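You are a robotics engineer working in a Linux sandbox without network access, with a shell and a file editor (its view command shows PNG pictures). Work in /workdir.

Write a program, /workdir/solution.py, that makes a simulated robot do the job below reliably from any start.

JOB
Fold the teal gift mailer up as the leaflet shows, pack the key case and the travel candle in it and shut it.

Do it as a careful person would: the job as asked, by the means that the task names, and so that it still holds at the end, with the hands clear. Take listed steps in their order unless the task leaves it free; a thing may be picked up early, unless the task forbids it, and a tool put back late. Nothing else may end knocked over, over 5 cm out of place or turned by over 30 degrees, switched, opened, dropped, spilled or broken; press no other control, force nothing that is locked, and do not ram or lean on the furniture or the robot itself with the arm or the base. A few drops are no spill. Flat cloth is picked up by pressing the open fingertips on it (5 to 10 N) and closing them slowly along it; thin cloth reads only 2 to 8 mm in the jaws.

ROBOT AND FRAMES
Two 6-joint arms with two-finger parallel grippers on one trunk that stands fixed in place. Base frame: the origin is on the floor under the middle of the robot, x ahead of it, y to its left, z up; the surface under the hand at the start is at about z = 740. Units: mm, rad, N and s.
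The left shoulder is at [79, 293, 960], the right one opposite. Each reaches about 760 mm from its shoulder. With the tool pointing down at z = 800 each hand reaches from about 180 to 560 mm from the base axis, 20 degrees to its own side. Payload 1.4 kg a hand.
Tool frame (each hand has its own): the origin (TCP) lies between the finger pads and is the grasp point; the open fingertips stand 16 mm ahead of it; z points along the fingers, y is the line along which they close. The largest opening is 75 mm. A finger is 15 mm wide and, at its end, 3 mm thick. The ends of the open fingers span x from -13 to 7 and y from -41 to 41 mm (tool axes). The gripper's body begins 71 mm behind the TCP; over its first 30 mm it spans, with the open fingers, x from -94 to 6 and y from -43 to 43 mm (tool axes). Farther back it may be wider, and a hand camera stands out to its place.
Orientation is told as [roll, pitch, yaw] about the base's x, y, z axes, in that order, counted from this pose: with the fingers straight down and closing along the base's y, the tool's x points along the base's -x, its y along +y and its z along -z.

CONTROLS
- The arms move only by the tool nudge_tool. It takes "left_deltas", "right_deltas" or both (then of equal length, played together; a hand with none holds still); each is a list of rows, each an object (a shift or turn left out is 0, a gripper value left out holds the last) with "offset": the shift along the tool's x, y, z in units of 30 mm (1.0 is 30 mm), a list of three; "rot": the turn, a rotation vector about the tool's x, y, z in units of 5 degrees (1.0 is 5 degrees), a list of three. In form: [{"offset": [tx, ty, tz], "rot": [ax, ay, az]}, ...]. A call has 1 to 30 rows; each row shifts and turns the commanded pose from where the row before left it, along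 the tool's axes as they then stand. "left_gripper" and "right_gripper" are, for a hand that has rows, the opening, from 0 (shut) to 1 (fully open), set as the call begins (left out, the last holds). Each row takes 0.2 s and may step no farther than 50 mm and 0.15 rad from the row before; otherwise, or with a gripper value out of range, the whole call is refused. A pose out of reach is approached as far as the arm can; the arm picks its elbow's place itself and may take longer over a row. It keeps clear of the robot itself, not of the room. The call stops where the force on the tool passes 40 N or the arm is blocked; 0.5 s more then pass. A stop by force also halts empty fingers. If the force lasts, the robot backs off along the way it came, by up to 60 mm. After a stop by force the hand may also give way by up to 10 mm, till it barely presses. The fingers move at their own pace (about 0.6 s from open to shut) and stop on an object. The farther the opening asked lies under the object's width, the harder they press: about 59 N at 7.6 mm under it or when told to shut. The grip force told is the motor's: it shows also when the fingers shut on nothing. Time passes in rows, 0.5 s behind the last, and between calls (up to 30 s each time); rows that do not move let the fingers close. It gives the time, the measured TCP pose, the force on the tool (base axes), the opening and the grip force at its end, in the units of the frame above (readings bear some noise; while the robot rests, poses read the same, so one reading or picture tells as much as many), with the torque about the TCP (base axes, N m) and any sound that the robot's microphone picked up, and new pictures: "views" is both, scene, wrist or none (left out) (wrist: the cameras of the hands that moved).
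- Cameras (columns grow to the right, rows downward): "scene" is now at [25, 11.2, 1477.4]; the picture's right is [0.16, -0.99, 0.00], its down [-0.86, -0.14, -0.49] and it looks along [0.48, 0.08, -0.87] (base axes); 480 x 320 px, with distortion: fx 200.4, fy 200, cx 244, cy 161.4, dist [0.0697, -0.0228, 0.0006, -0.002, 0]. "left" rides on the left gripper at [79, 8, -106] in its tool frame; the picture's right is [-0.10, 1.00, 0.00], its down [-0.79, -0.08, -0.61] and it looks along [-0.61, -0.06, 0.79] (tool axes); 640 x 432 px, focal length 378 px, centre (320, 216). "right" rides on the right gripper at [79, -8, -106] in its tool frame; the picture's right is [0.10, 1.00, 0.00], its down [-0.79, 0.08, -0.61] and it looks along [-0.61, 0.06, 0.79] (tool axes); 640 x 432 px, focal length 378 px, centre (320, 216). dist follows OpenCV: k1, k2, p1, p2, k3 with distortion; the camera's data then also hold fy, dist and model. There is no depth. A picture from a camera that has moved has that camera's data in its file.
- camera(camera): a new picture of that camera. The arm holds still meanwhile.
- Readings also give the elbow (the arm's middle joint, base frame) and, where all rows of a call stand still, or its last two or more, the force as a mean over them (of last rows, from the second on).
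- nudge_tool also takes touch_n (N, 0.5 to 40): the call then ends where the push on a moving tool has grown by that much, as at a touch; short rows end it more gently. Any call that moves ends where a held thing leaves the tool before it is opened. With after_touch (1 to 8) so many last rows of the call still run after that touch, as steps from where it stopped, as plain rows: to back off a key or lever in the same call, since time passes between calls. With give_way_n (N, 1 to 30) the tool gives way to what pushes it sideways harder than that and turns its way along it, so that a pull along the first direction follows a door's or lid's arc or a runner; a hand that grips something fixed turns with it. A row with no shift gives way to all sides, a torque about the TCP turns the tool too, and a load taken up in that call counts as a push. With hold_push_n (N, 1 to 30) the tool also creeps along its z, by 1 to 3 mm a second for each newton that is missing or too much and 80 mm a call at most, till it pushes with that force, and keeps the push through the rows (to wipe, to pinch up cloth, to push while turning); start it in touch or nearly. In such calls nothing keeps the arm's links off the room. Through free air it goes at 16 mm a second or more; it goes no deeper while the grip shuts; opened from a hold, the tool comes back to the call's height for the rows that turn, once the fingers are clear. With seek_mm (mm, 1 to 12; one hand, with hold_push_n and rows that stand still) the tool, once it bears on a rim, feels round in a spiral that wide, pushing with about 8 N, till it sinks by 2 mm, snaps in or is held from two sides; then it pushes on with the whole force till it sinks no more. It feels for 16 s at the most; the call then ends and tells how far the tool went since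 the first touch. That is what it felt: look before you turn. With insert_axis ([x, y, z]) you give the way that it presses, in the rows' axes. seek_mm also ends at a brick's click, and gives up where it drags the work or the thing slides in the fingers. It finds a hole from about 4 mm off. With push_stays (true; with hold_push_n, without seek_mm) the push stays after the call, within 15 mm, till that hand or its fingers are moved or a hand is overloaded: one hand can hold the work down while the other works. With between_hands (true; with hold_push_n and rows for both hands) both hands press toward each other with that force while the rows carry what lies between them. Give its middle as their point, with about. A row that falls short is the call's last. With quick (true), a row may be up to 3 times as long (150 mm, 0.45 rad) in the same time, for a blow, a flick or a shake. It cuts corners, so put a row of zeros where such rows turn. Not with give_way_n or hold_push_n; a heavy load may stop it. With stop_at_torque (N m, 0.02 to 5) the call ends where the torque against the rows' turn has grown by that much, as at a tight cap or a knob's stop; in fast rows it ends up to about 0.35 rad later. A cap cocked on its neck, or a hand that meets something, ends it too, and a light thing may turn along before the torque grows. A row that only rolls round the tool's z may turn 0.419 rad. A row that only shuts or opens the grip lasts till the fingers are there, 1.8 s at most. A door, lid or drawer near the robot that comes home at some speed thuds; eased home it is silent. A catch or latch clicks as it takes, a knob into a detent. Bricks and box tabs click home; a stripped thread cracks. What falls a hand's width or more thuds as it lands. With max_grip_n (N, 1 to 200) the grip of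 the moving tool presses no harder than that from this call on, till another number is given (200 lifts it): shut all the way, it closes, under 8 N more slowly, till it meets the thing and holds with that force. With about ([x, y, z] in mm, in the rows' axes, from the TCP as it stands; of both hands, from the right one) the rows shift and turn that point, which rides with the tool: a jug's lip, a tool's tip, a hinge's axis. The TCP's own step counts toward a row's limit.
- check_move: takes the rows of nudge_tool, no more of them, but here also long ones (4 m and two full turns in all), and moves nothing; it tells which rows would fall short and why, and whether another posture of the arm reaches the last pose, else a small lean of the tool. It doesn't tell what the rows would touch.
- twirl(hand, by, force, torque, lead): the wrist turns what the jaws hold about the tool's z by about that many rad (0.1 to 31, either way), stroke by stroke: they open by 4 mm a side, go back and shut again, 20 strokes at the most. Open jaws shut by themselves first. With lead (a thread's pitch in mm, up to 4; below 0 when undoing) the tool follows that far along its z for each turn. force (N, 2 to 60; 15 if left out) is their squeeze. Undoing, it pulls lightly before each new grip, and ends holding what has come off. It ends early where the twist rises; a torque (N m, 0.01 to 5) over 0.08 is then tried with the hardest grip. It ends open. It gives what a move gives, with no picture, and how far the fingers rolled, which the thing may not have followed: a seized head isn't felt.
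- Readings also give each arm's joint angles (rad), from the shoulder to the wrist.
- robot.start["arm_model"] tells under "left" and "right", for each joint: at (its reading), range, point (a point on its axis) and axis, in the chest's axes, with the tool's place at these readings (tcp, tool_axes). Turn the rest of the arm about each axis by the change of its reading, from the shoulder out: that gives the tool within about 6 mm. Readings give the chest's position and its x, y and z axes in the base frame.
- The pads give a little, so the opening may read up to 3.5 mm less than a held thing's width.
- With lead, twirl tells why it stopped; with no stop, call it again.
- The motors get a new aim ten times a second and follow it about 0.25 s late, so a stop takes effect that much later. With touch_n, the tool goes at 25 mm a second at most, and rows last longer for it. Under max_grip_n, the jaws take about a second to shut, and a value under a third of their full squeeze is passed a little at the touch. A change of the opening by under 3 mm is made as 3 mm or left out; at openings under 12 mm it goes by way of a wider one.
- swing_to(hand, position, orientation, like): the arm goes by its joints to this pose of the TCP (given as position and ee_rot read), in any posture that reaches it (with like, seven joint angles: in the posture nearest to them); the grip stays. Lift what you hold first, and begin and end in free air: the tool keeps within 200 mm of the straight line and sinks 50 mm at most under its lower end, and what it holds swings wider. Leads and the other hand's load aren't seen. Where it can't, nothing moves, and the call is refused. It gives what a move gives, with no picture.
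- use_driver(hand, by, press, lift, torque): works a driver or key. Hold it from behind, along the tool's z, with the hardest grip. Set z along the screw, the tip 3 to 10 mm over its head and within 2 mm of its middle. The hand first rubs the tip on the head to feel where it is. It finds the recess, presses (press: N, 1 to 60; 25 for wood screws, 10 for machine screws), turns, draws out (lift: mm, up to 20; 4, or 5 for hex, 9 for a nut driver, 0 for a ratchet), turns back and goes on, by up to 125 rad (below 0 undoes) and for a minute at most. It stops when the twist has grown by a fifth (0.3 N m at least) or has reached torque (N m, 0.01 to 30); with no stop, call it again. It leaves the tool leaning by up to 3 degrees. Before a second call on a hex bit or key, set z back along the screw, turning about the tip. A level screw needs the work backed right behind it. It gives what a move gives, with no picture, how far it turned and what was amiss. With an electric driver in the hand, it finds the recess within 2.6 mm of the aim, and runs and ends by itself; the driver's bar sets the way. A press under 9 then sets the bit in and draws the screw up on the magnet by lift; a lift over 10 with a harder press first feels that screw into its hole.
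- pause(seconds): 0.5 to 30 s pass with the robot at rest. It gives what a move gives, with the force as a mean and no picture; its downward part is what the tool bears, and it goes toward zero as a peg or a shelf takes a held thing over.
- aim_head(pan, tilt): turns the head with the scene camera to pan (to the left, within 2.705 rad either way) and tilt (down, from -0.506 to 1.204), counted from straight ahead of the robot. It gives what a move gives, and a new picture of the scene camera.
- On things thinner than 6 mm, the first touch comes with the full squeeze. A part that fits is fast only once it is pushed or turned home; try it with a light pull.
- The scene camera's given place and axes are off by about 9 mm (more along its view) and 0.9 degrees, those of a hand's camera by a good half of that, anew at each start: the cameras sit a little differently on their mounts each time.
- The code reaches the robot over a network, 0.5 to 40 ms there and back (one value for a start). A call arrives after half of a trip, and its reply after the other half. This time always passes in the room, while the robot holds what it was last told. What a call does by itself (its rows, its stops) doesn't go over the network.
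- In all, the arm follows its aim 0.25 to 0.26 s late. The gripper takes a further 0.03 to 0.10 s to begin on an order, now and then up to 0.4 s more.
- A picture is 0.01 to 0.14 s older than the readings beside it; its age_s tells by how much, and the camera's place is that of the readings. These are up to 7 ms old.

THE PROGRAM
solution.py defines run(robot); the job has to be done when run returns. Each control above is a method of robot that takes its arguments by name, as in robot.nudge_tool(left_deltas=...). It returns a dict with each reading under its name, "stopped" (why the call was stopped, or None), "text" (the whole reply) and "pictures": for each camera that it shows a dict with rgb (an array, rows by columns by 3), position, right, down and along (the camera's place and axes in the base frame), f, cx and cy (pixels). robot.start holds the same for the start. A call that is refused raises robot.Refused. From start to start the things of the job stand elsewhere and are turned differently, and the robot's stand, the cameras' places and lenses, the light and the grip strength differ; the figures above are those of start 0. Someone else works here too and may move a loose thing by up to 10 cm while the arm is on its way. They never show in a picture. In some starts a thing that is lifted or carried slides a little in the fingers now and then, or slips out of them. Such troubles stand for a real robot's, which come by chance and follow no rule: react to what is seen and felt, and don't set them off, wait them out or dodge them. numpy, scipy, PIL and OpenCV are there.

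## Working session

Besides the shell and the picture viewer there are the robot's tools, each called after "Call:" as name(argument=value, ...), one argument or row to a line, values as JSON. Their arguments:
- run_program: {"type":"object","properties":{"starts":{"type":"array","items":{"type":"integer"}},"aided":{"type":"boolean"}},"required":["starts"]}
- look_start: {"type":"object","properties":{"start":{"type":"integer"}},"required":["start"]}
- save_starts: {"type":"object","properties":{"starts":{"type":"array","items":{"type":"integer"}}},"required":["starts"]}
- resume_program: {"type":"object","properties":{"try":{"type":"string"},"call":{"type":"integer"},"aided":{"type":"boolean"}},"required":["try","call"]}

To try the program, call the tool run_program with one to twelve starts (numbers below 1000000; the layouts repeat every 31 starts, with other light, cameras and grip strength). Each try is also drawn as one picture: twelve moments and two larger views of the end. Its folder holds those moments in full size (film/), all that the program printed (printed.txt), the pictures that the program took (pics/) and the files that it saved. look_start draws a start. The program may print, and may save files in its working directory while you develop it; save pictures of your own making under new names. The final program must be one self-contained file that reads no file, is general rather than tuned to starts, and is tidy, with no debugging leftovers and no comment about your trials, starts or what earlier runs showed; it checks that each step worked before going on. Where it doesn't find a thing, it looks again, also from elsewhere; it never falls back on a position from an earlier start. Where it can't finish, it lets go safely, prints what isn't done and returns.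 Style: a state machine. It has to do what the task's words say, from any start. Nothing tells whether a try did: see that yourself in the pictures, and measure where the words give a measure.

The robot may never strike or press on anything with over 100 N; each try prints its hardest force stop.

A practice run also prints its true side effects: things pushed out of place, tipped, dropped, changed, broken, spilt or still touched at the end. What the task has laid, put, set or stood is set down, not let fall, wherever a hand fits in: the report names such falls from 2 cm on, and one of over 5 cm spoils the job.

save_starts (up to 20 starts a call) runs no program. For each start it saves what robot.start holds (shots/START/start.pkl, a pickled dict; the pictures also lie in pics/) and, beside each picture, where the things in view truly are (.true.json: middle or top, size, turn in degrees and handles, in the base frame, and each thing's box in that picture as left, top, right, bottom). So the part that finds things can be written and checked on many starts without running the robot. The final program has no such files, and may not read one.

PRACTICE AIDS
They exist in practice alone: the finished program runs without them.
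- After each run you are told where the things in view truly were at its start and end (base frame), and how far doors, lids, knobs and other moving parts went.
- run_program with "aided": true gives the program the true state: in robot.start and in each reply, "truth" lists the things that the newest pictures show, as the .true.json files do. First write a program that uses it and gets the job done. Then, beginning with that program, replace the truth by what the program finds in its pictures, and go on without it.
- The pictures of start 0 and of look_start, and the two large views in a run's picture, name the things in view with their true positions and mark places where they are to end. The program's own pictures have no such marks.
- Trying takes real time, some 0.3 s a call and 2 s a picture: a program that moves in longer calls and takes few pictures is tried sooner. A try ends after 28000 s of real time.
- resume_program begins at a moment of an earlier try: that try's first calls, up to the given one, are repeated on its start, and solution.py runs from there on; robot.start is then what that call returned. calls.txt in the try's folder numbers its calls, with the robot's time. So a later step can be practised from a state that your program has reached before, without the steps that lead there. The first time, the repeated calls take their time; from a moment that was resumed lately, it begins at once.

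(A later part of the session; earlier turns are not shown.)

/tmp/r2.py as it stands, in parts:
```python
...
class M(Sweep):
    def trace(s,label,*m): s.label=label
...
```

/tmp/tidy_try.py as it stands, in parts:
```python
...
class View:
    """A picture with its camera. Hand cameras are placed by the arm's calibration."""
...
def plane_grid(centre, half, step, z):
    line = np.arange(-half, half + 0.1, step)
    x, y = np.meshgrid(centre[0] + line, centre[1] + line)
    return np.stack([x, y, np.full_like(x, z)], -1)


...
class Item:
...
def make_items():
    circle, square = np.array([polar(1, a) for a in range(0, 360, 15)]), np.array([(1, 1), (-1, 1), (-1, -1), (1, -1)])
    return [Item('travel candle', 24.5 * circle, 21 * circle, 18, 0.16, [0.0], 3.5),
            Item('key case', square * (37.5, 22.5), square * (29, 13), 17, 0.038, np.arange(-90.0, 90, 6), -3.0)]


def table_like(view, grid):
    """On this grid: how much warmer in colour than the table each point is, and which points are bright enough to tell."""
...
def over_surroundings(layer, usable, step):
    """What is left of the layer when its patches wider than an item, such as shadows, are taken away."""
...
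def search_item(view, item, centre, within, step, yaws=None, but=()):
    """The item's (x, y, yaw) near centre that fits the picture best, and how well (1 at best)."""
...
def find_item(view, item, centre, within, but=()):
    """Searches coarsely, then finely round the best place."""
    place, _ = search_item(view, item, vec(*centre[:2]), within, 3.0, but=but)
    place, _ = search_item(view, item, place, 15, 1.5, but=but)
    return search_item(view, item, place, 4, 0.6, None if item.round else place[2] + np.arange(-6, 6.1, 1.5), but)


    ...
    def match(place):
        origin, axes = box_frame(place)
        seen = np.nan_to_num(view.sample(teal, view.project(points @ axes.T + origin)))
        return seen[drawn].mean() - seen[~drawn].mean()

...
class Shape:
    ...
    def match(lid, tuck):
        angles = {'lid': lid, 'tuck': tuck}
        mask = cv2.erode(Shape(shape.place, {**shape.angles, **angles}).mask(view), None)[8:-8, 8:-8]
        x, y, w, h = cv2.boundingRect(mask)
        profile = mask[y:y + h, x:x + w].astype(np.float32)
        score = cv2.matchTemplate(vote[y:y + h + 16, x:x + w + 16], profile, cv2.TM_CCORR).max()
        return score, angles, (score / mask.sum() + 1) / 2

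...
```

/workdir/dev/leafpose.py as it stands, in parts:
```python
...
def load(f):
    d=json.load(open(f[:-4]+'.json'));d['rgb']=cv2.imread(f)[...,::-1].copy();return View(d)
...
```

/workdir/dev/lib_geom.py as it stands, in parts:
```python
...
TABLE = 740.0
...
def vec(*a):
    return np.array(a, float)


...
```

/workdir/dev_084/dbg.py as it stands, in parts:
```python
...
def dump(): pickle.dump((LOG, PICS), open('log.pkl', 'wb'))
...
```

```bash
cd /workdir && grep -n "== front_wall" -A14 runs/089_start85/trace.txt | cut -c1-200 | head -70; cat dev/dbg.py; cat dev/x.py; cat dev/mk.sh
```

```text
# ---------------------------------------------------------------- development only
import pickle, os, copy
np.set_printoptions(precision=1, suppress=True, linewidth=170)
LOG = []; PICS = []; TRUTH = {}
NAMES = {'front wall': 'front', 'back wall': 'back', 'lid': 'lid', 'tuck flap': 'tuck'}
for _w, _s in (('left', -1), ('right', 1)):
    NAMES.update({f'{_w} {a}': (b, _s) for a, b in (('outer wall', 'outer'), ('wall top', 'top'), ('inner wall', 'inner'), ('front ear', 'front ear'), ('back ear', 'back ear'), ('lid wing', 'wing'))})
def short(c): return c[:2] if isinstance(c, str) else ''.join(w[0] for w in c[0].split()) + 'LR'[c[1] > 0]
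DUMMY = {h + k: v for h in SIDE for k, v in (('_position', (330, 300 * SIDE[h], 900)), ('_ee_rot', (0, 0, 0)), ('_width', 0), ('_contact_force', (0, 0, 0)))}
class Spy:
    def __init__(s, robot):
        s.r = robot; s.start = dict(DUMMY, **robot.start); s.Refused = robot.Refused; s.n = 0; s.body = s.job = None; s.time = 0; s.eat(robot.start)
    def eat(s, r):
        s.time = r.get('time', s.time)
        for t in r.get('truth') or []: TRUTH[t['name'].replace('teal gift mailer', '').strip()] = dict(t, n=s.n)
        for l in r.get('text', '').split('\n'):
            if s.n and ('sound' in l or 'heard' in l or 'click' in l or 'thud' in l): note('   SOUND', s.n + OFFSET[0], l[:150])
    def __getattr__(s, name):
        def call(**kw):
            r = getattr(s.r, name)(**kw); s.n += 1; s.eat(r)
            e = dict(n=s.n + OFFSET[0], name=name, reply={k: v for k, v in r.items() if k != 'pictures'})
            if s.body: e['arms'] = {a.name: dict(sent=a.sent, goal=a.goal, way=a.way.copy(), lead=a.lead.copy(), err=a.err.copy(), mount=a.mount, q=a.q, width=a.width) for a in s.body.arms}
            if s.job:
                e['job'] = copy.deepcopy({k: v for k, v in s.job.__dict__.items() if k not in ('body', 'left', 'right', 'arms', 'play', 'spy', 'series', 'items', 'only', 'mishaps') and not callable(v)})
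                e['items'] = [dict(i.__dict__) for i in s.job.items]; e['body'] = dict(head_fix=s.body.head_fix, clicks=s.body.clicks)
            e['kw'] = kw; LOG.append(e)
            for c, p in (r.get('pictures') or {}).items(): PICS.append(dict(p, cam=c, log=len(LOG) - 1, n=s.n + OFFSET[0]))
            return r
        return call
def true_angles(since=-1): return {c: TRUTH[n]['now'] for n, c in NAMES.items() if n in TRUTH and TRUTH[n]['n'] > since}
def true_place(n):
    t = TRUTH['']; P = [(0, 0)]; Q = [t['centre'][:2]]
    for name, c in NAMES.items():
        if name in TRUTH and TRUTH[name]['n'] == t['n'] and PANELS[c][0] == 'floor': P.append(PANELS[c][1][:2]); Q.append(TRUTH[name]['pivot'][:2])
    P, Q = np.array(P, float), np.array(Q, float)
    return least_squares(lambda x: np.r_[(P @ rot_z(x[2])[:2, :2].T + x[:2] - Q).ravel(), x[2] - t['yaw']], vec(*t['centre'][:2], t['yaw'])).x
def dump(): pickle.dump((LOG, PICS), open('log.pkl', 'wb'))
OFFSET = [0]
import builtins
FILE = []
def note(*a):
    FILE.append(' '.join(f'{x:.2f}' if isinstance(x, float) else str(x) for x in a)); open('trace.txt', 'w').write('\n'.join(FILE) + '\n')
class Dev(Machine):
    quiet = False; only = ()
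    def __init__(s, robot):
        s.spy = Spy(robot); Machine.__init__(s, s.spy); s.spy.body = s.body; s.spy.job = s; s.bias = np.zeros(3)
    def trace(s, label, *more):
        if s.quiet: return
        a = true_angles(s.spy.n - 1); t = TRUTH.get('', {})
        if label in ('==', 'FAIL', 'attempt'): return note(label, s.spy.n + OFFSET[0], *more)
        note(f'{s.spy.n + OFFSET[0]} {s.spy.time:.0f}s', label, *more, ' '.join(f'{short(c)}={v:.0f}' for c, v in a.items() if abs(v) > 1.6 and (not s.only or short(c) in s.only)), '|', *((true_place(0), t['tilt'] or '') if t.get('n') == s.spy.n else ()),
              *(vec(*TRUTH[i.name]['centre'], TRUTH[i.name]['yaw']) for i in s.items if any(m is i.name for m in more) and i.name in TRUTH))
    def checkpoint(s, name): print('CHECKPOINT', name, 'call', s.spy.n + OFFSET[0])
    def restore(s, run, call):
        log = pickle.load(open(f'/workdir/runs/{run}/log.pkl', 'rb'))[0]; e = [e for e in log if e['n'] == call][0]; OFFSET[0] = call
        s.__dict__.update(e.get('job', {})); s.body.__dict__.update(e.get('body', {}))
        for i, d in zip(s.items, e.get('items', ())): i.__dict__.update(d)
        for a in s.arms:
            a.__dict__.update(e['arms'][a.name]); a.q_goal = a.joints_for(a.goal)
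            if 'now the measured' in str([x for x in log if x['n'] == call][0]['reply'].get('stopped')): print('RESTORED AT A STOP')
            a.update([x for x in log if x['n'] <= call and 'left_position' in x['reply']][-1]['reply'])
def run(robot):
    job = Dev(robot)
    try: experiment(job)
    except Failure as e: print('FAIL', e)
    finally: dump()
def experiment(j):
    j.run()
#!/bin/bash
# mk.sh exp.py : library + debug + experiment -> solution.py
cd /workdir; cat dev/lib_geom.py dev/lib_see.py dev/lib_fit.py dev/lib_arm.py dev/lib_open.py dev/lib_job.py $(ls dev/lib_run.py 2>/dev/null) dev/dbg.py $1 > solution.py; python3 -m py_compile solution.py
```

```bash
cd /workdir && ls runs/089_start42 | head; ls -d runs/089* ; grep -n "^== .* pack" -A12 runs/089_start42/trace.txt | cut -c1-200 | head -90
```

```text
calls.txt
film
film.png
log.pkl
pics
printed.txt
solution.py
trace.txt
runs/089_start31
runs/089_start33
runs/089_start34
runs/089_start39
runs/089_start42
runs/089_start58
runs/089_start61
runs/089_start66
runs/089_start67
runs/089_start69
runs/089_start72
runs/089_start85
164:== 299 pack
165-300 579s filled 0  | [424.  -7. -92.] 
166-301 579s item travel candle [ 404.4 -393.9    0. ] 0.79  | [424.  -7. -92.]  [ 399. -400.  749.   -3.]
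167-304 581s close look travel candle right 0.00 35 [ 405.9 -391.8    0. ] 0.77 fr=89 ba=90 oR=90 tR=88 iR=91 feR=89 beR=89 | [424.4  -7.2 -91.7]  [ 399. -400.  749.   -3.]
168-309 585s last look travel candle [ 411.3 -391.2    0. ] 0.70 fr=89 ba=90 oR=90 tR=88 iR=91 feR=89 beR=89 | [424.4  -7.2 -91.7]  [ 399. -400.  749.   -3.]
169-311 589s gripped [ 408.1 -389.8  747.3] 47.70 fr=89 ba=90 oR=90 tR=88 iR=91 feR=89 beR=89 | [424.4  -7.2 -91.7] 
170-314 592s fit [425.3  -0.3 -91.4] 0.95 fr=89 ba=90 tL=93 iL=86 oR=90 tR=88 iR=91 feR=89 beR=89 | [424.4  -7.2 -91.7] 
171-316 595s over box [ 3.4 27.3 98.9] fr=89 ba=90 tL=93 iL=86 oR=90 tR=88 iR=91 feR=89 beR=89 | [424.4  -7.2 -91.7] 
172-319 598s low [ 6.3 24.6 35.9] fr=89 ba=90 oL=90 tL=93 iL=86 oR=90 tR=88 iR=91 feR=89 beR=89 | [424.4  -7.2 -91.7] 
173-320 600s down [ 1.9 27.7 10. ] 47.70 fr=89 ba=90 oL=90 tL=93 iL=86 beL=89 oR=90 tR=88 iR=91 feR=89 beR=89 | [424.4  -7.2 -91.7] 
174-322 604s packed fr=89 ba=90 tL=93 iL=86 oR=90 tR=88 iR=91 feR=89 beR=89 | [424.4  -7.2 -91.7] 
175-324 607s fit [425.1  -0.4 -91.3] 0.96  | [424.  -7. -92.] 
176:== 324 pack
177-325 607s filled 1964  | [424.  -7. -92.] 
178-326 607s item key case [967.8 307.2  31.5] 0.44  | [424.  -7. -92.]  [399. 368. 748. 180.]
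179-330 610s item key case [964.8 305.4  31.5] 0.46  | [424.  -7. -92.]  [399. 368. 748. 180.]
180-334 614s item key case [966.9 296.4  36. ] 0.53  | [424.  -7. -92.]  [399. 368. 748. 180.]
181-FAIL 334 the key case is out of reach
182:== 336 pack
183-337 617s fit [425.1  -0.5 -91.3] 0.95  | [424.  -7. -92.] 
184-338 617s filled 1992  | [424.  -7. -92.] 
185-339 617s item key case [968.4 307.8  36. ] 0.47  | [424.  -7. -92.]  [399. 368. 748. 180.]
186-343 620s item key case [967.2 307.2  36. ] 0.47  | [424.  -7. -92.]  [399. 368. 748. 180.]
187-347 624s item key case [968.4 297.9  34.5] 0.51  | [424.  -7. -92.]  [399. 368. 748. 180.]
188-FAIL 347 the key case is out of reach
189:== 349 pack
190-350 627s fit [425.2  -0.3 -91.4] 0.95  | [424.  -7. -92.] 
191-351 627s filled 1948  | [424.  -7. -92.] 
192-352 627s item key case [968.4 308.7  36. ] 0.46  | [424.  -7. -92.]  [399. 368. 748. 180.]
193-356 630s item key case [964.8 306.6  36. ] 0.48  | [424.  -7. -92.]  [399. 368. 748. 180.]
194-360 634s item key case [964.5 295.2  36. ] 0.51  | [424.  -7. -92.]  [399. 368. 748. 180.]
195-FAIL 360 the key case is out of reach
196:== 362 pack
197-363 637s fit [425.2  -0.4 -91.3] 0.96  | [424.  -7. -92.] 
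198-364 637s filled 1988  | [424.  -7. -92.] 
199-365 637s item key case [970.5 309.6  36. ] 0.45  | [424.  -7. -92.]  [399. 368. 748. 180.]
200-369 640s item key case [967.8 307.5  33. ] 0.46  | [424.  -7. -92.]  [399. 368. 748. 180.]
201-373 644s item key case [966.9 296.7  36. ] 0.49  | [424.  -7. -92.]  [399. 368. 748. 180.]
202-377 648s item key case [399.9 377.1   0. ] 0.82 oL=90 tL=93 iL=86 beL=89 oR=90 tR=88 iR=91 feR=89 beR=89 | [424.3  -7.  -91.7]  [399. 368. 748. 180.]
203-380 650s close look key case left 0.00 35 [402.3 372.6   0. ] 0.73 fr=89 ba=90 tL=93 iL=86 | [424.3  -7.3 -91.8]  [399. 368. 748. 180.]
204-383 652s last look key case [395.4 371.1   0. ] 0.68 fr=89 ba=90 tL=93 iL=86 | [424.3  -7.3 -91.8]  [399. 368. 748. 180.]
205-385 656s gripped [396.  372.2 745.1] 42.90 fr=89 ba=90 tL=93 iL=86 | [424.3  -7.3 -91.8] 
206-388 659s fit [425.2  -0.4 -91.4] 0.95 fr=89 ba=90 tL=93 iL=86 tR=88 iR=91 | [424.3  -7.3 -91.8] 
207-391 663s over box [ 4.2 29.1 99.6] fr=89 ba=90 tL=93 iL=86 tR=88 iR=91 | [424.3  -7.3 -91.8] 
208-394 666s low [ 1.  29.9 28.7] fr=89 ba=90 tL=93 iL=86 tR=88 iR=91 | [424.3  -7.3 -91.8] 
--
212:== 399 pack
213-400 675s filled 5688  | [424.  -7. -92.] 
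214-== 400 left_wing
215-403 682s wall held [-15.6  86.4  48.7] 8.70 fr=89 ba=90 tL=93 iL=86 tR=88 iR=92 | [418.3  -6.3 -90.7] 
216-404 682s fit [419.8   1.8 -91.1] 0.92 fr=89 ba=90 tL=93 iL=86 | [418.3  -6.3 -90.7] 
217-412 699s free fr=89 ba=89 tL=93 iL=86 wL=95 | [418.3  -7.  -91.1] 
218-417 704s fit [418.9  -0.1 -90.2] 0.92 92 fr=89 ba=89 tL=93 iL=86 wL=95 tR=88 iR=92 | [417.3  -7.  -90. ] 
219-== 417 right_wing
220-420 710s wall held [-18.2  81.6  44.6] 9.00 fr=89 ba=89 tL=93 iL=87 wL=95 tR=88 iR=92 | [417.7  -9.7 -90.3] 
221-421 710s fit [419.2  -4.  -89.3] 0.89 fr=89 ba=89 tR=88 iR=92 | [417.7  -9.7 -90.3] 
222-429 727s free fr=90 ba=89 tR=88 iR=92 wR=97 | [417.7  -9.  -90. ] 
223-434 732s fit [419.1  -2.  -90.4] 0.94 102 fr=90 ba=89 tL=93 iL=86 wL=95 tR=88 iR=92 wR=97 | [417.7  -9.  -90. ] 
224-== 434 tuck_flap
```

```bash
cd /workdir && grep -n "^== .* front_wall" -A14 runs/089_start85/trace.txt | cut -c1-200 | head -70
```

```text
33:== 85 front_wall
34-91 153s under [-42.9 100.5  14.9] fr=2 ba=3 li=4 | [492.8 -30.  178.1] 7
35-92 157s held fr=12 | [493.  -29.6 178.4] 
36-93 160s half fr=35 | [493.  -29.6 178.4] 
37-95 167s over [-44.8  30.8  30.3] fr=120 | [491.2 -31.8 178.8] 
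38-97 190s free fr=71 | [491.4 -32.4 179.1] 
39-99 194s fit [ 479.8  -25.3 -180.3] 0.94 69 fr=71 | [491.3 -32.3 179.2] 
40-FAIL 99 the front wall does not stand
41:== 105 front_wall
42-106 204s fit [ 479.8  -25.3 -180.3] 0.92 69  | [491. -32. 179.] 
43-112 219s under [-44.   92.9  17.2] fr=71 | [491.3 -32.3 179.2] 
44-113 224s held fr=71 | [491.2 -32.4 179. ] 
45-114 227s half fr=35 | [491.2 -32.4 179. ] 
46-116 233s over [-53.7  19.8  16.6] fr=54 | [491.2 -32.4 179. ] 
47-118 256s free fr=54 | [491.2 -32.4 179. ] 
48-120 260s fit [ 480.7  -24.9 -180.4] 0.95 52 fr=54 | [492.  -31.7 178.9] 
49-FAIL 120 the front wall does not stand
50:== 126 front_wall
51-127 270s fit [ 480.7  -25.  -180.4] 0.94 52  | [492. -32. 179.] 
52-132 285s under [-45.8  93.2  17.3] fr=68 | [492.  -31.7 178.9] 
53-133 289s held fr=68 | [492.  -31.6 179. ] 
54-134 292s half fr=35 | [492.  -31.6 179. ] 
55-136 299s over [-52.4  18.4  15.7] fr=53 | [492.  -31.4 179. ] 
56-138 322s free fr=53 | [492.  -31.4 179. ] 
57-140 325s fit [ 480.4  -24.4 -180.4] 0.93 51 fr=53 | [491.5 -31.3 179.2] 
58-FAIL 140 the front wall does not stand
59:== 146 front_wall
60-147 335s fit [ 480.3  -24.5 -180.4] 0.94 51  | [492. -31. 179.] 
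61-153 351s under [-43.6  92.8  12.7] fr=67 | [492.  -31.4 179. ] 
62-154 355s held fr=67 | [492.2 -30.2 178.8] 
63-155 358s half fr=33 | [492.2 -30.2 178.8] 
64-157 365s over [-54.9  16.   11.5] fr=51 | [492.  -30.2 178.8] 
65-159 388s free fr=51 | [492.  -30.2 178.8] 
66-161 391s fit [ 480.8  -23.4 -180.6] 0.95 49 fr=51 | [492.  -30.4 179. ] 
67-FAIL 161 the front wall does not stand
```

```bash
cd /workdir && cat > /tmp/s1.py <<'E'
import pickle,sys,numpy as np,cv2
run=sys.argv[1]; calls=[int(c) for c in sys.argv[2:]]
LOG,PICS=pickle.load(open(f'/workdir/runs/{run}/log.pkl','rb'))
ims=[]
for c in calls:
    for p in PICS:
        if p['n']==c:
            im=cv2.resize(p['rgb'],(720,480),interpolation=cv2.INTER_CUBIC); cv2.putText(im,str(c),(5,20),0,0.7,(255,0,0),2); ims.append(im); break
while len(ims)%2: ims.append(ims[0]*0)
cv2.imwrite('/workdir/v/a.png',np.vstack([np.hstack(ims[i:i+2]) for i in range(0,len(ims),2)])[...,::-1])
E
python3 /tmp/s1.py 089_start42 326 330 334 377; sed -n 1,169p dev/lib_see.py
```

```text
# ---------------------------------------------------------------- pictures

class View:
    """A picture with its camera. Hand cameras are placed by the arm's calibration."""

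    def __init__(self, picture, arm=None):
        self.rgb = picture['rgb']
        self.f = vec(picture['f'], picture.get('fy', picture['f']))
        self.centre = vec(picture['cx'], picture['cy'])
        self.dist = np.array(picture.get('dist', np.zeros(5)), float)
        self.arm = arm
        self.pos = np.array(picture['position'], float)
        self.axes = np.stack([picture['right'], picture['down'], picture['along']], 1)
        if arm:
            self.q, self.way, self.width = arm.q.copy(), arm.way.copy(), arm.width
            self.pos, self.axes = arm.camera_pose(self.q, self.way)
        image = self.rgb.astype(np.float32)
        bright = image.reshape(-1, 3)[::7]
        bright = bright[bright[:, 0] >= np.percentile(bright[:, 0], 93)].mean(0)
        self.image = image / bright
        self.grey = self.image.mean(-1)
        self.red = self.image[..., 0]
        self.hue = (self.image[..., 1:].mean(-1) - self.red) / (self.grey + 0.03)

    def project(self, points, pos=None, axes=None):
        local = (points - (self.pos if pos is None else pos)) @ (self.axes if axes is None else axes)
        uv = local[..., :2] / np.maximum(local[..., 2:], 5.0)
        if self.dist.any():
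            r2 = np.minimum((uv ** 2).sum(-1, keepdims=True), 3.5)
            uv = uv * (1 + r2 * (self.dist[0] + r2 * self.dist[1]))
        return uv * self.f + self.centre

    def sample(self, layer, uv):
        return map_coordinates(layer, [uv[..., 1], uv[..., 0]], order=1, cval=np.nan)

    def top_view(self, layer, grid):
        """The layer as it lies on a grid of points in the room; NaN outside the picture."""
        uv = self.project(grid).astype(np.float32)
        return cv2.remap(layer, uv[..., 0], uv[..., 1], cv2.INTER_LINEAR, borderValue=(np.nan,) * 3)


def plane_grid(centre, half, step, z):
    line = np.arange(-half, half + 0.1, step)
    x, y = np.meshgrid(centre[0] + line, centre[1] + line)
    return np.stack([x, y, np.full_like(x, z)], -1)


def image_normals(view, points, tangents, pos, axes):
    """Where these points of an edge lie in the picture, and the edge's normals there."""
    uv = view.project(points, pos, axes)
    t = unit(view.project(points + 0.1 * tangents, pos, axes) - uv)
    return uv, np.c_[-t[:, 1], t[:, 0]]


def find_steps(view, layer, uv, normals, radius):
    """Along each normal: where the layer rises most, and by how much."""
    s = np.arange(-radius - 2, radius + 2.1, 0.5)
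    values = view.sample(layer, uv[:, None] + normals[:, None] * s[:, None])
    rise = np.nan_to_num(values[:, 4:] - values[:, :-4])
    k = rise.argmax(1)
    inside = (k > 0) & (k < rise.shape[1] - 1)
    k, i = np.clip(k, 1, rise.shape[1] - 2), np.arange(len(k))
    a, b, c = rise[i, k - 1], rise[i, k], rise[i, k + 1]
    offset = s[k + 2] + 0.25 * np.clip((c - a) / (2 * b - a - c + 1e-9), -1, 1)
    return uv + normals * offset[:, None], b * inside


def robust_step(residual, size, scale, spread, so_far):
    """One damped Gauss-Newton step; gives the step, the information matrix and the residuals."""
    r = residual(np.zeros(size))
    J = np.stack([(residual(0.01 * e) - r) / 0.01 for e in np.eye(size)], 1)
    step = np.zeros(size)
    for _ in range(4):
        w = 1 / (scale ** 2 + (r + J @ step) ** 2)
        info = (J.T * w) @ J
        step = np.linalg.solve(info + np.diag(spread ** -2.0), -(J.T * w) @ r - so_far / spread ** 2)
    return step, info, r + J @ step


def fit_mount(hand, views):
    """Where the camera sits on the hand, from the fingers' outline. None if they don't show clearly."""
    nominal = vec(79.47, 7.72 * SIDE[hand], -105.76)
    x, spread = np.zeros(6), vec(4, 4, 4, 0.5, 0.5, 0.5)

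    def mount(x):
        return nominal + x[:3], turn(x[3:]) @ MOUNT_AXES[hand]

    for radius in (45, 35, 25, 15, 8, 4, 3, 3):
        found = []
        for view in views:
            points, tangents = [], []
            for s in (1, -1):
                edge = (FINGER_EDGE + (0, view.width / 2, 0)) * (1, s, 1)
                for a, b, n in zip(edge[:-1], edge[1:], (0, 14, 10, 2, 6, 14)):
                    points += [a + (b - a) * (k + 1) / (n + 1) for k in range(n)]
                    tangents += [s * unit(b - a)] * n
            points = np.array(points)
            uv, normals = image_normals(view, points, np.array(tangents), *mount(x))
            at, rise = find_steps(view, view.image[..., 1], uv, normals, radius)
            good = (rise > 0.1) & (view.sample(view.image[..., 1], at - 2 * normals) < 0.42)
            found.append((view, points[good], normals[good], at[good]))
        step, _, r = robust_step(lambda d: np.concatenate(
            [((v.project(p, *mount(x + d)) - at) * n).sum(1) for v, p, n, at in found]), 6, radius / 4, spread, x)
        x = x + step
    return mount(x) if (np.abs(r) < 1).sum() > 55 * len(views) else None


def blank_mask(step, half, yaw):
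    mask = np.zeros((2 * half + 1,) * 2, np.uint8)
    for _, _, _, outline in PANELS.values():
        cv2.fillPoly(mask, [np.round((outline @ rot_z(yaw)[:2, :2].T / step + half) * 8).astype(np.int32)], 1, shift=3)
    return mask


def search_blank(view, centre, within, yaws, step=4.0):
    """The flat blank's (x, y, yaw) near centre that fits the picture best, and the share of it in view."""
    half = int(290 / step)
    grid = plane_grid(centre, half * step + step * np.ceil(within / step), step, TABLE + CARD)
    hue, grey = view.top_view(view.hue, grid), view.top_view(view.grey, grid)
    teal = hue > 0.4
    vote = teal.astype(np.float32) - ((hue < 0.2) & (grey > 0.55))
    best = None
    for yaw in yaws:
        mask = blank_mask(step, half, yaw)
        rim = cv2.dilate(mask, np.ones((7, 7), np.uint8)) - mask
        _, score, _, (i, j) = cv2.minMaxLoc(cv2.matchTemplate(vote, mask.astype(np.float32) - rim, cv2.TM_CCORR))
        if best is None or score > best[0]:
            seen = (teal[j:j + len(mask), i:i + len(mask)] * mask).sum() / mask.sum()
            best = (score, vec(*grid[j + half, i + half, :2], yaw), seen)
    return best[1], best[2]


def blank_rim():
    """Points on the flat blank's rim that have open table beside them, with the rim's direction."""
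    mask, points, tangents = blank_mask(0.5, 600, 0), [], []
    for _, _, _, outline in PANELS.values():
        for a, b in zip(outline, np.roll(outline, -1, 0)):
            length, t = np.linalg.norm(b - a), unit(b - a)
            for d in np.arange(1.5, length - 1.4, 2.5):
                beside = np.round((a + t * d + np.outer((1.5, 5), (t[1], -t[0]))) * 2 + 600).astype(int)
                if not mask[beside[:, 1], beside[:, 0]].any() and not (abs(a[0]) > 210 and abs(a[1] + t[1] * d) < 12):
                    points.append((*(a + t * d), CARD))
                    tangents.append((*t, 0))
    return np.array(points), np.array(tangents)


RIM = blank_rim()


def camera_over_blank(view, place):
    """The camera's pose in the flat blank's frame and its information matrix, or None."""
    origin, axes = box_frame(place)
    pos, R = axes.T @ (view.pos - origin), axes.T @ view.axes
    x, spread = np.zeros(6), vec(25, 25, 15, 5, 5, 5) if view.arm else vec(25, 25, 12, 0.6, 0.6, 3)
    for radius in (24, 16, 10, 6, 4, 3, 3) if view.arm else (6, 4, 3, 2, 2):
        uv, normals = image_normals(view, *RIM, pos + x[:3], turn(x[3:]) @ R)
        at, rise = find_steps(view, view.red, uv, normals, radius)
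        good = (rise > 0.15) & (view.sample(view.hue, at - min(radius, 3) * normals) > 0.35) \
            & (view.sample(view.grey, at + min(radius, 5) * normals) > 0.45)
        if good.sum() < 40:
            return None
        step, info, r = robust_step(lambda d: ((view.project(RIM[0][good], pos + (x + d)[:3], turn((x + d)[3:]) @ R)
                                                - at[good]) * normals[good]).sum(1), 6, radius / 4, spread, x)
        x = x + step
    if (np.abs(r) < 1).sum() < max(50, 0.7 * len(r)):
        return None
    return pos + x[:3], turn(x[3:]) @ R, info
```

View /workdir/v/a.png

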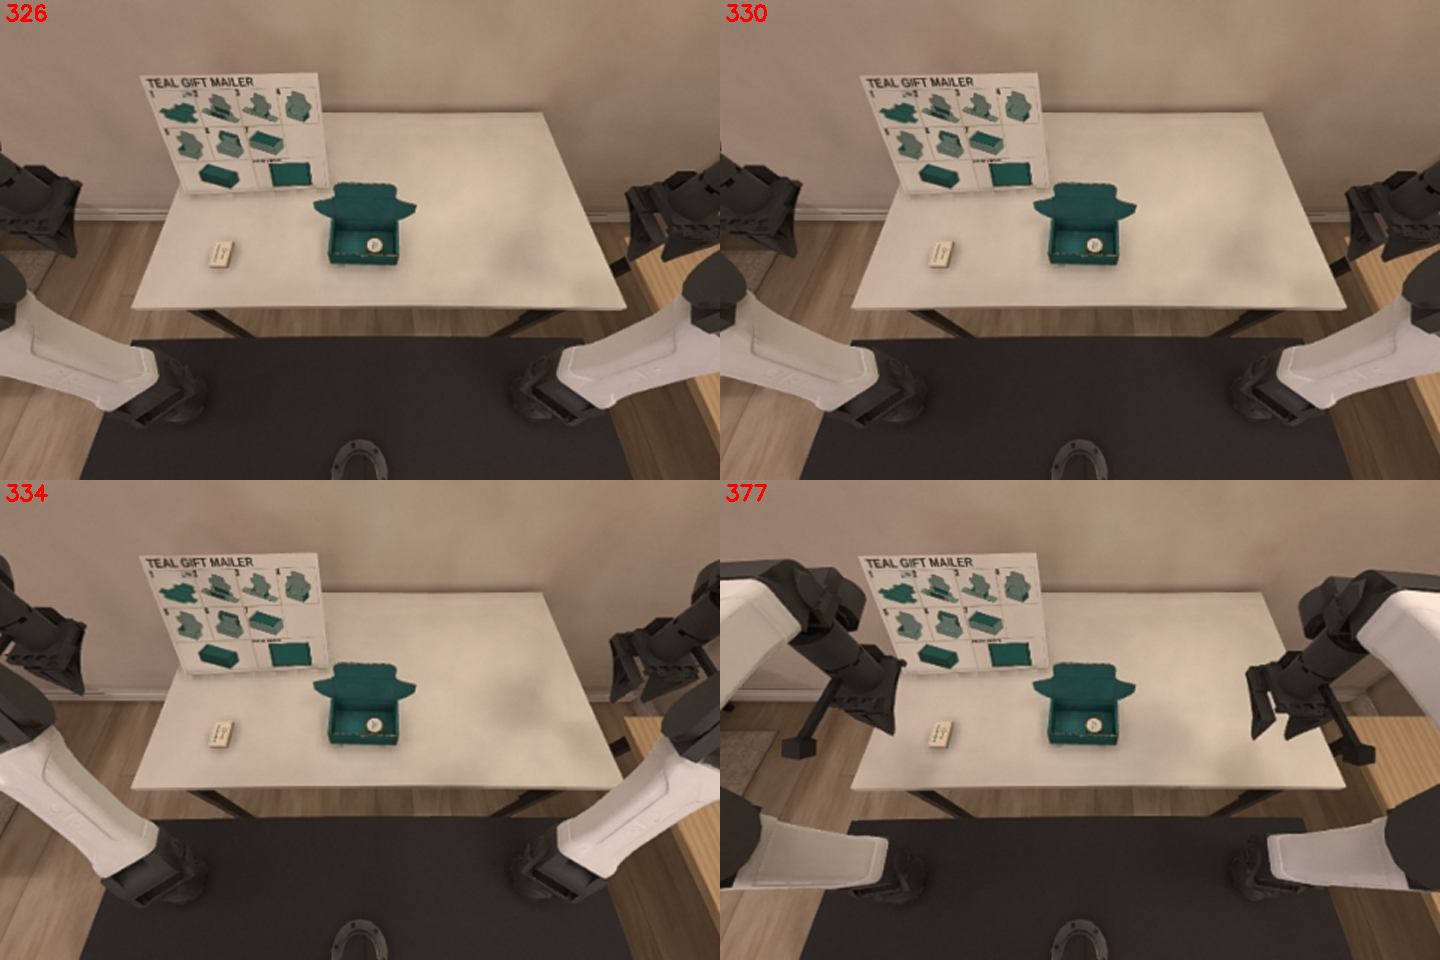

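```bash
cd /workdir && cat dev/lib_fit.py
```

```text
# ---------------------------------------------------------------- the items and the table in a picture

class Item:
    """A thing to pack: its outline, the part of it that bears a print, and where it was seen last."""

    def __init__(self, name, outline, printed, height, warmth, yaws, grip_at):
        self.name, self.height, self.warmth, self.yaws, self.grip_at = name, height, warmth, yaws, grip_at
        self.outline, self.printed = np.array(outline, float), np.array(printed, float)
        self.width, self.radius = np.ptp(self.outline[:, 1]), np.linalg.norm(self.outline, axis=1).max()
        self.round = len(yaws) == 1
        self.place = None


def make_items():
    circle, square = np.array([polar(1, a) for a in range(0, 360, 15)]), np.array([(1, 1), (-1, 1), (-1, -1), (1, -1)])
    return [Item('travel candle', 24.5 * circle, 21 * circle, 18, 0.16, [0.0], 3.5),
            Item('key case', square * (37.5, 22.5), square * (29, 13), 17, 0.038, np.arange(-90.0, 90, 6), -3.0)]


def table_like(view, grid):
    """On this grid: how much warmer in colour than the table each point is, and which points are bright enough to tell."""
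    image = view.top_view(view.image, grid)
    grey = image.mean(-1)
    warmth = (image[..., 0] - image[..., 2]) / (grey + 0.03)
    usable = (grey > 0.22) & (view.top_view(view.hue, grid) < 0.2)
    plain = usable & (grey > 0.6) & (np.abs(warmth) < 0.12)
    return warmth - (np.median(warmth[plain]) if plain.any() else 0.0), usable & ((grey > 0.4) | (warmth > 0.07))


def over_surroundings(layer, usable, step):
    """What is left of the layer when its patches wider than an item, such as shadows, are taken away."""
    def blurred(values, size):
        weight = cv2.GaussianBlur(usable.astype(np.float32), (0, 0), size / step)
        return cv2.GaussianBlur(np.where(usable, values, 0).astype(np.float32), (0, 0), size / step) / (weight + 1e-4)

    smooth = np.where(usable, blurred(layer, 3), blurred(np.minimum(layer, 0.06), 12))
    disc = cv2.getStructuringElement(cv2.MORPH_ELLIPSE, (2 * int(36 / step) + 1,) * 2)
    return layer - cv2.morphologyEx(smooth, cv2.MORPH_OPEN, disc)


def search_item(view, item, centre, within, step, yaws=None, but=()):
    """The item's (x, y, yaw) near centre that fits the picture best, and how well (1 at best)."""
    half = int(70 / step)
    grid = plane_grid(centre, half * step + step * np.ceil(within / step), step, TABLE + item.height)
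    warmth, usable = table_like(view, grid)
    vote = np.clip(over_surroundings(warmth, usable, step) / item.warmth - 1, -0.6, 0.6) / 0.6
    vote = np.where(usable, vote, 0).astype(np.float32)
    for place in but:
        vote[np.linalg.norm(grid[..., :2] - place[:2], axis=-1) < 42] = 0
    foot = (view.pos[:2] - centre[:2]) * item.height / (view.pos[2] - TABLE)

    def filled(points):
        corners = cv2.convexHull(np.round((points / step + half) * 8).astype(np.int32))
        return cv2.fillConvexPoly(np.zeros((2 * half + 1,) * 2, np.float32), corners, 1, shift=3)

    best = None
    for yaw in item.yaws if yaws is None else yaws:
        top, printed = (points @ rot_z(yaw)[:2, :2].T for points in (item.outline, item.printed))
        whole = filled(np.r_[top, top + foot])
        inside, rim = whole - filled(printed), cv2.dilate(whole, np.ones((2 * int(9 / step) + 1,) * 2)) - whole
        scores = cv2.matchTemplate(vote, inside / inside.sum() - rim / rim.sum(), cv2.TM_CCORR) / 2
        _, score, _, (i, j) = cv2.minMaxLoc(scores)
        if best is None or score > best[1]:
            best = vec(*grid[j + half, i + half, :2], yaw), score
    return best


def find_item(view, item, centre, within, but=()):
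    """Searches coarsely, then finely round the best place."""
    place, _ = search_item(view, item, vec(*centre[:2]), within, 3.0, but=but)
    place, _ = search_item(view, item, place, 15, 1.5, but=but)
    return search_item(view, item, place, 4, 0.6, None if item.round else place[2] + np.arange(-6, 6.1, 1.5), but)


def free_table(view):
    """A grid over the table and which of its points show the bare top."""
    grid = plane_grid((500, 0), 640, 8.0, TABLE)
    warmth, usable = table_like(view, grid)
    return grid[..., :2], usable & (np.abs(warmth) < 0.045) & (view.top_view(view.grey, grid) > 0.55)


def near_edge(view):
    """How far ahead the table begins."""
    grid, bare = free_table(view)
    bare = cv2.morphologyEx(bare.astype(np.uint8), cv2.MORPH_OPEN, np.ones((5, 5), np.uint8)) * (grid[..., 0] > 100)
    ahead = bare[np.abs(grid[:, 0, 1]) < 350]
    return np.percentile(grid[0, ahead.argmax(1), 0][ahead.any(1)], 20)


# ---------------------------------------------------------------- the leaflet in a picture
# Its frame: origin at the right end of its lower edge, x away from the reader, y along that edge.

LEAFLET_FOOT = vec(215, 414)
LEAFLET_LEAN = 31
LEAFLET_DRAWINGS = vec((354, 225, 36, 22), (256, 228, 28, 24), (155, 228, 28, 24), (60, 226, 28, 30), (360, 143, 26, 29),
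                       (256, 146, 29, 32), (159, 146, 39, 27), (309, 60, 48, 32), (110, 53, 62, 38))   # middles, half sizes


def find_leaflet(view):
    """The (x, y, yaw) of the standing leaflet, from its teal drawings, or None."""
    spots = np.mgrid[8:410:12.0, 8:275:12.0].reshape(2, -1).T
    drawn = np.linalg.norm((spots[:, None] - LEAFLET_DRAWINGS[:, :2]) / LEAFLET_DRAWINGS[:, 2:], axis=-1).min(1) < 1
    points = np.c_[np.zeros(len(spots)), spots] @ rot_y(LEAFLET_LEAN).T
    teal = cv2.GaussianBlur(np.clip(view.hue / 0.25, 0, 1), (0, 0), 1.2)

    def match(place):
        origin, axes = box_frame(place)
        seen = np.nan_to_num(view.sample(teal, view.project(points @ axes.T + origin)))
        return seen[drawn].mean() - seen[~drawn].mean()

    place = max(np.mgrid[400:900:30.0, -200:400:20.0, -30:31:15.0].reshape(3, -1).T, key=match)
    for size in np.repeat((16, 8, 4, 2), 4):
        place = max(place + size * (np.indices((3, 3, 3)).reshape(3, -1).T - 1) * (1, 1, 0.3), key=match)
    return place if match(place) > 0.4 else None


# ---------------------------------------------------------------- the half-folded mailer in a picture

def rim_points(outline):
    """Points along an outline, 3 mm apart, with its direction there."""
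    sides = [(a + unit(b - a) * d, unit(b - a)) for a, b in zip(outline, np.roll(outline, -1, 0))
             for d in np.arange(2.0, np.linalg.norm(b - a) - 1.9, 3.0)]
    return tuple(np.c_[np.array(column), np.zeros(len(sides))] for column in zip(*sides))


RIMS = {name: rim_points(panel[3]) for name, panel in PANELS.items()}


class Shape:
    """Where the mailer is and how far each of its creases is folded."""

    def __init__(self, place, angles=None):
        self.place, self.angles = np.array(place, float), dict(angles or dict.fromkeys(CREASES, 0.0))

    def changed(self, by):
        """A copy, changed by (x, y, yaw) and then by one number for each crease."""
        return Shape(self.place + by[:3], {name: self.angles[name] + d for name, d in zip(CREASES, by[3:])})

    def faces(self, eye):
        """For each panel the frame of its face that is turned to the eye, and 1 if that is its inner face, else -1."""
        origin, axes = box_frame(self.place)
        frames = {name: (axes @ R, origin + axes @ t) for name, (R, t) in panel_frames(self.angles).items()}
        return {name: (R, t + CARD * R[:, 2], 1) if R[:, 2] @ (eye - t) > CARD / 2 else (R, t, -1)
                for name, (R, t) in frames.items()}

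    def mask(self, view, scale=1):
        mask = np.zeros(np.array(view.grey.shape) * scale, np.uint8)
        for name, (R, t, _) in self.faces(view.pos).items():
            uv = (view.project(PANELS[name][3] @ R[:, :2].T + t) + 0.5) * scale - 0.5
            cv2.fillPoly(mask, [np.round(np.clip(uv, -3000, 3000) * 8).astype(np.int32)], 1, shift=3)
        return mask


def coarse_fit(view, shape, loose):
    """Shifts the mailer and tries all angles for the loose creases, till it covers the teal in the picture."""
    vote = (view.hue > 0.3).astype(np.float32) - ((view.hue < 0.22) & (view.grey > 0.4))
    vote = cv2.resize(vote, None, fx=2, fy=2)
    steps = np.eye(3 + len(CREASES))

    def best(changes):
        return shape.changed(max(changes, key=lambda by: vote[shape.changed(by).mask(view, 2) > 0].sum()
                                 - 0.4 * np.abs(by[3:]).sum()))

    for size in (36, 24, 24, 12, 12, 6, 6, 3, 3):
        shape = best([0 * steps[0]] + [s * size * step for s in (1, -1) for step in steps[:3] * vec(1, 1, 0.4)[:, None]])
        if size in (12, 3):
            for name in loose:
                now = shape.angles[name]
                shape = best([(angle - now) * steps[3 + CREASES.index(name)] for angle in np.r_[now, 0:121:6]])
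    return shape


def fine_fit(view, shape, loose):
    """Fits the mailer's outline to the edges between teal and table. Gives the shape and the share of its outline found."""
    spread = np.r_[6, 6, 3, [10 if name in loose else 2.5 if shape.angles[name] > 10 else 0.7 for name in CREASES]]
    x = np.zeros(len(spread))
    for radius in (4, 3, 2, 2):
        now = shape.changed(x)
        mask, found, count = now.mask(view, 2).astype(np.float32), [], 0
        for name, (R, t, side) in now.faces(view.pos).items():
            uv, normals = image_normals(view, RIMS[name][0] @ R.T + t, side * RIMS[name][1] @ R.T, view.pos, view.axes)
            covered = [view.sample(mask, (uv + d * normals) * 2 + 0.5) for d in (-2, -1, 1.2, 2.5)]
            at, rise = find_steps(view, view.red, uv, normals, radius)
            rim = (covered[0] + covered[1] > 1.8) & (covered[2] + covered[3] < 0.2) \
                & (view.sample(view.grey, uv + 3 * normals) > 0.35)
            good = rim & (rise > 0.12) & (view.sample(view.hue, at - 2 * normals) > 0.25)
            found.append((name, RIMS[name][0][good], normals[good], at[good]))
            count += rim.sum()

        def residual(d):
            faces = shape.changed(x + d).faces(view.pos)
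            return np.concatenate([((view.project(p @ faces[name][0].T + faces[name][1]) - at) * n).sum(1)
                                   for name, p, n, at in found])

        step, _, r = robust_step(residual, len(x), radius / 4, spread, x)
        x = x + step
    return shape.changed(x), (np.abs(r) < 0.7).sum() / max(count, 60)


def lid_from_side(view, shape):
    """The angles of lid and tuck flap that fit the mailer's profile best, and the share of that profile which is teal."""
    def match(lid, tuck):
        angles = {'lid': lid, 'tuck': tuck}
        mask = cv2.erode(Shape(shape.place, {**shape.angles, **angles}).mask(view), None)[8:-8, 8:-8]
        x, y, w, h = cv2.boundingRect(mask)
        profile = mask[y:y + h, x:x + w].astype(np.float32)
        score = cv2.matchTemplate(vote[y:y + h + 16, x:x + w + 16], profile, cv2.TM_CCORR).max()
        return score, angles, (score / mask.sum() + 1) / 2

    vote = np.where(view.hue > 0.3, 1, -1).astype(np.float32)
    standing = [(lid, tuck) for lid in range(-12, 63, 3) for tuck in range(0, 81, 8)]
    tucked_in = [(lid, 179 - lid) for lid in range(66, 91, 2)]
    return max((match(*option) for option in standing + tucked_in), key=lambda result: result[0])[1:]
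```

```bash
cd /workdir && cat /tmp/m4.py | head -30; cat > /tmp/k1.py <<'E'
import pickle,sys,numpy as np,cv2
src=''.join(open(f'/workdir/dev/lib_{n}.py').read() for n in ('geom','see','fit','arm','open','job','run'))
exec(src)
run=sys.argv[1]; calls=[int(c) for c in sys.argv[2:]]
LOG,PICS=pickle.load(open(f'/workdir/runs/{run}/log.pkl','rb'))
item=make_items()[1]; ims=[]
for c in calls:
    p=[p for p in PICS if p['n']==c][0]; e=LOG[p['log']]
    v=View(p); hf=e['body']['head_fix']; v.pos,v.axes=v.pos+v.axes@hf[0],v.axes@hf[1]
    print(c,find_item(v,item,(399,368),20),find_item(v,item,(450,0),620))
    for step in (3.0,1.5):
        grid=plane_grid((399,368),120,step,TABLE+17)
        w,u=table_like(v,grid); o=over_surroundings(w,u,step)
        print(step, search_item(v,item,vec(399,368),20,step), search_item(v,item,vec(450,0),620,step) if step>2 else '')
        ims.append(np.hstack([cv2.resize(x,(240,240),interpolation=cv2.INTER_NEAREST) for x in (np.clip(w/0.15*128+128,0,255).astype(np.uint8),np.clip(o/0.15*128+128,0,255).astype(np.uint8),u.astype(np.uint8)*255)]))
cv2.imwrite('/workdir/v/a.png',np.vstack([np.hstack(ims[i:i+2]) for i in range(0,len(ims),2)]))
E
python3 /tmp/k1.py 089_start42 326 339 377
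```

```text
exec(open('/workdir/dev/sweep.py').read())
LF=pickle.load(open('/workdir/dev/leaf2.pkl','rb'));import json
def planned(k):
    x,edge=LF[k];t=json.load(open(f'/workdir/shots/{k}/pics/000_scene.true.json'))['things'];t=[a for a in t if a['name']=='teal gift mailer'][0]
    j=Sweep((*t['centre'][:2],t['yaw']));g=Layout.plan.__globals__;g['find_leaflet']=lambda v:x;g['near_edge']=lambda v:edge;j.plan(None);return j
if __name__=='__main__':
  for k in sorted(LF,key=lambda k:LF[k][0][0]+0.6*LF[k][0][1]):
    j=planned(k);w=np.array(j.turning_way);txt=f'L{k} {LF[k][0].round()} from {j.place} pivot {j.first_pivot} work {j.work_place[:2]} turn y {w[:,1].min():.0f} n {len(w)} mid {w[np.abs(w[:,2]-225).argmin(),:2]}'
    if len(sys.argv)>1 and str(k) in sys.argv[1:]:
        j.place=j.work_place.copy();j.go(*ALL);txt+='\n    '+' '.join(f'{a}/{b}:{v:.0f}' for (a,b),v in j.gaps(LF[k][0]).items())+'\n    '+' '.join(f'{a}/{b}:{v[0]:.2f},{v[1]:.0f}' for (a,b),v in j.worst.items() if v[0]<0.15 or v[1]<220)
    print(txt)
326 (array([399. , 375.5,  -1.5]), 0.6834769248962402) (array([967.8, 307.2,  31.5]), 0.4407406747341156)
3.0 (array([399., 377.,  -6.]), 0.6532267928123474) (array([963., 303.,  24.]), 0.5498867034912109)
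1.5 (array([399. , 375.5,   0. ]), 0.694279134273529) 
339 (array([398.4, 375.5,  -1.5]), 0.683326244354248) (array([968.4, 307.8,  36. ]), 0.4661816954612732)
3.0 (array([399., 377.,  -6.]), 0.6462180614471436) (array([960., 303.,  36.]), 0.5446219444274902)
1.5 (array([399. , 375.5,   0. ]), 0.6896265149116516) 
377 (array([398.4, 375.8,  -1.5]), 0.7007400989532471) (array([968.4, 308.4,  36. ]), 0.4646680951118469)
3.0 (array([399., 377.,  -6.]), 0.6778309345245361) (array([960., 303.,  36.]), 0.5559254884719849)
1.5 (array([399., 377.,   0.]), 0.7032880187034607) 
```

```bash
cd /workdir && cat > /tmp/k2.py <<'E'
import pickle,sys,re,glob,numpy as np,cv2
from multiprocessing import Pool
cv2.setNumThreads(1)
src=''.join(open(f'/workdir/dev/lib_{n}.py').read() for n in ('geom','see','fit','arm','open','job','run'))
exec(src)
def one(d):
    out=[]
    try: LOG,PICS=pickle.load(open(d+'/log.pkl','rb'))
    except Exception: return out
    items={i.name:i for i in make_items()}
    for l in open(d+'/trace.txt'):
        m=re.match(r'(\d+) \d+s item (travel candle|key case) .*\[([^\]]*)\]\s*$',l)
        if not m: continue
        t=np.array(m[3].split(),float)
        if len(t)!=4: continue
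        ps=[p for p in PICS if p['n'] in (int(m[1]),int(m[1])-1) and p['cam']=='scene' and LOG[p['log']]['name']=='camera']
        if not ps: continue
        p=ps[-1];e=LOG[p['log']]
        v=View(p); hf=e['body']['head_fix']; v.pos,v.axes=v.pos+v.axes@hf[0],v.axes@hf[1]
        item=items[m[2]]; others=[i['place'] for i in e['items'] if i['name']!=m[2] and i['place'] is not None]
        a=find_item(v,item,(450,0),620,others)
        c=sorted((find_item(v,item,(480,y),300,others) for y in (-330,0,330)),key=lambda r:-r[1])
        false=max([s for pl,s in c if np.linalg.norm(pl[:2]-t[:2])>40]+[0])
        out.append((d[-11:],m[1],m[2],t[:2],np.linalg.norm(a[0][:2]-t[:2]),a[1],np.linalg.norm(c[0][0][:2]-t[:2]),c[0][1],false))
    return out
if __name__=='__main__':
    ds=sorted(glob.glob('/workdir/runs/08[35679]_start*'))
    R=sum(Pool(8).map(one,ds),[]); pickle.dump(R,open('/tmp/k2.pkl','wb'))
    print(len(R))
    for r in R:
        if r[4]>25 or r[6]>25 or r[7]<0.58 or r[8]>0.42: print(r[0],r[1],r[2],r[3],'old %.0f %.2f new %.0f %.2f false %.2f'%r[4:])
    T=np.array([r[3] for r in R]);print(T.min(0),T.max(0))
E
nproc; time python3 /tmp/k2.py
```

```text
2multiprocessing.pool.RemoteTraceback: 
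"""
Traceback (most recent call last):
  File "/tmp/k2.py", line 11, in one
    for l in open(d+'/trace.txt'):
             ~~~~^^^^^^^^^^^^^^^^
FileNotFoundError: [Errno 2] No such file or directory: '/workdir/runs/086_start109/trace.txt'
"""

The above exception was the direct cause of the following exception:

Traceback (most recent call last):
  File "/tmp/k2.py", line 28, in <module>
    R=sum(Pool(8).map(one,ds),[]); pickle.dump(R,open('/tmp/k2.pkl','wb'))
          ~~~~~~~~~~~^^^^^^^^
FileNotFoundError: [Errno 2] No such file or directory: '/workdir/runs/086_start109/trace.txt'

real	1m49.510s
user	3m22.591s
sys	0m4.778s
```

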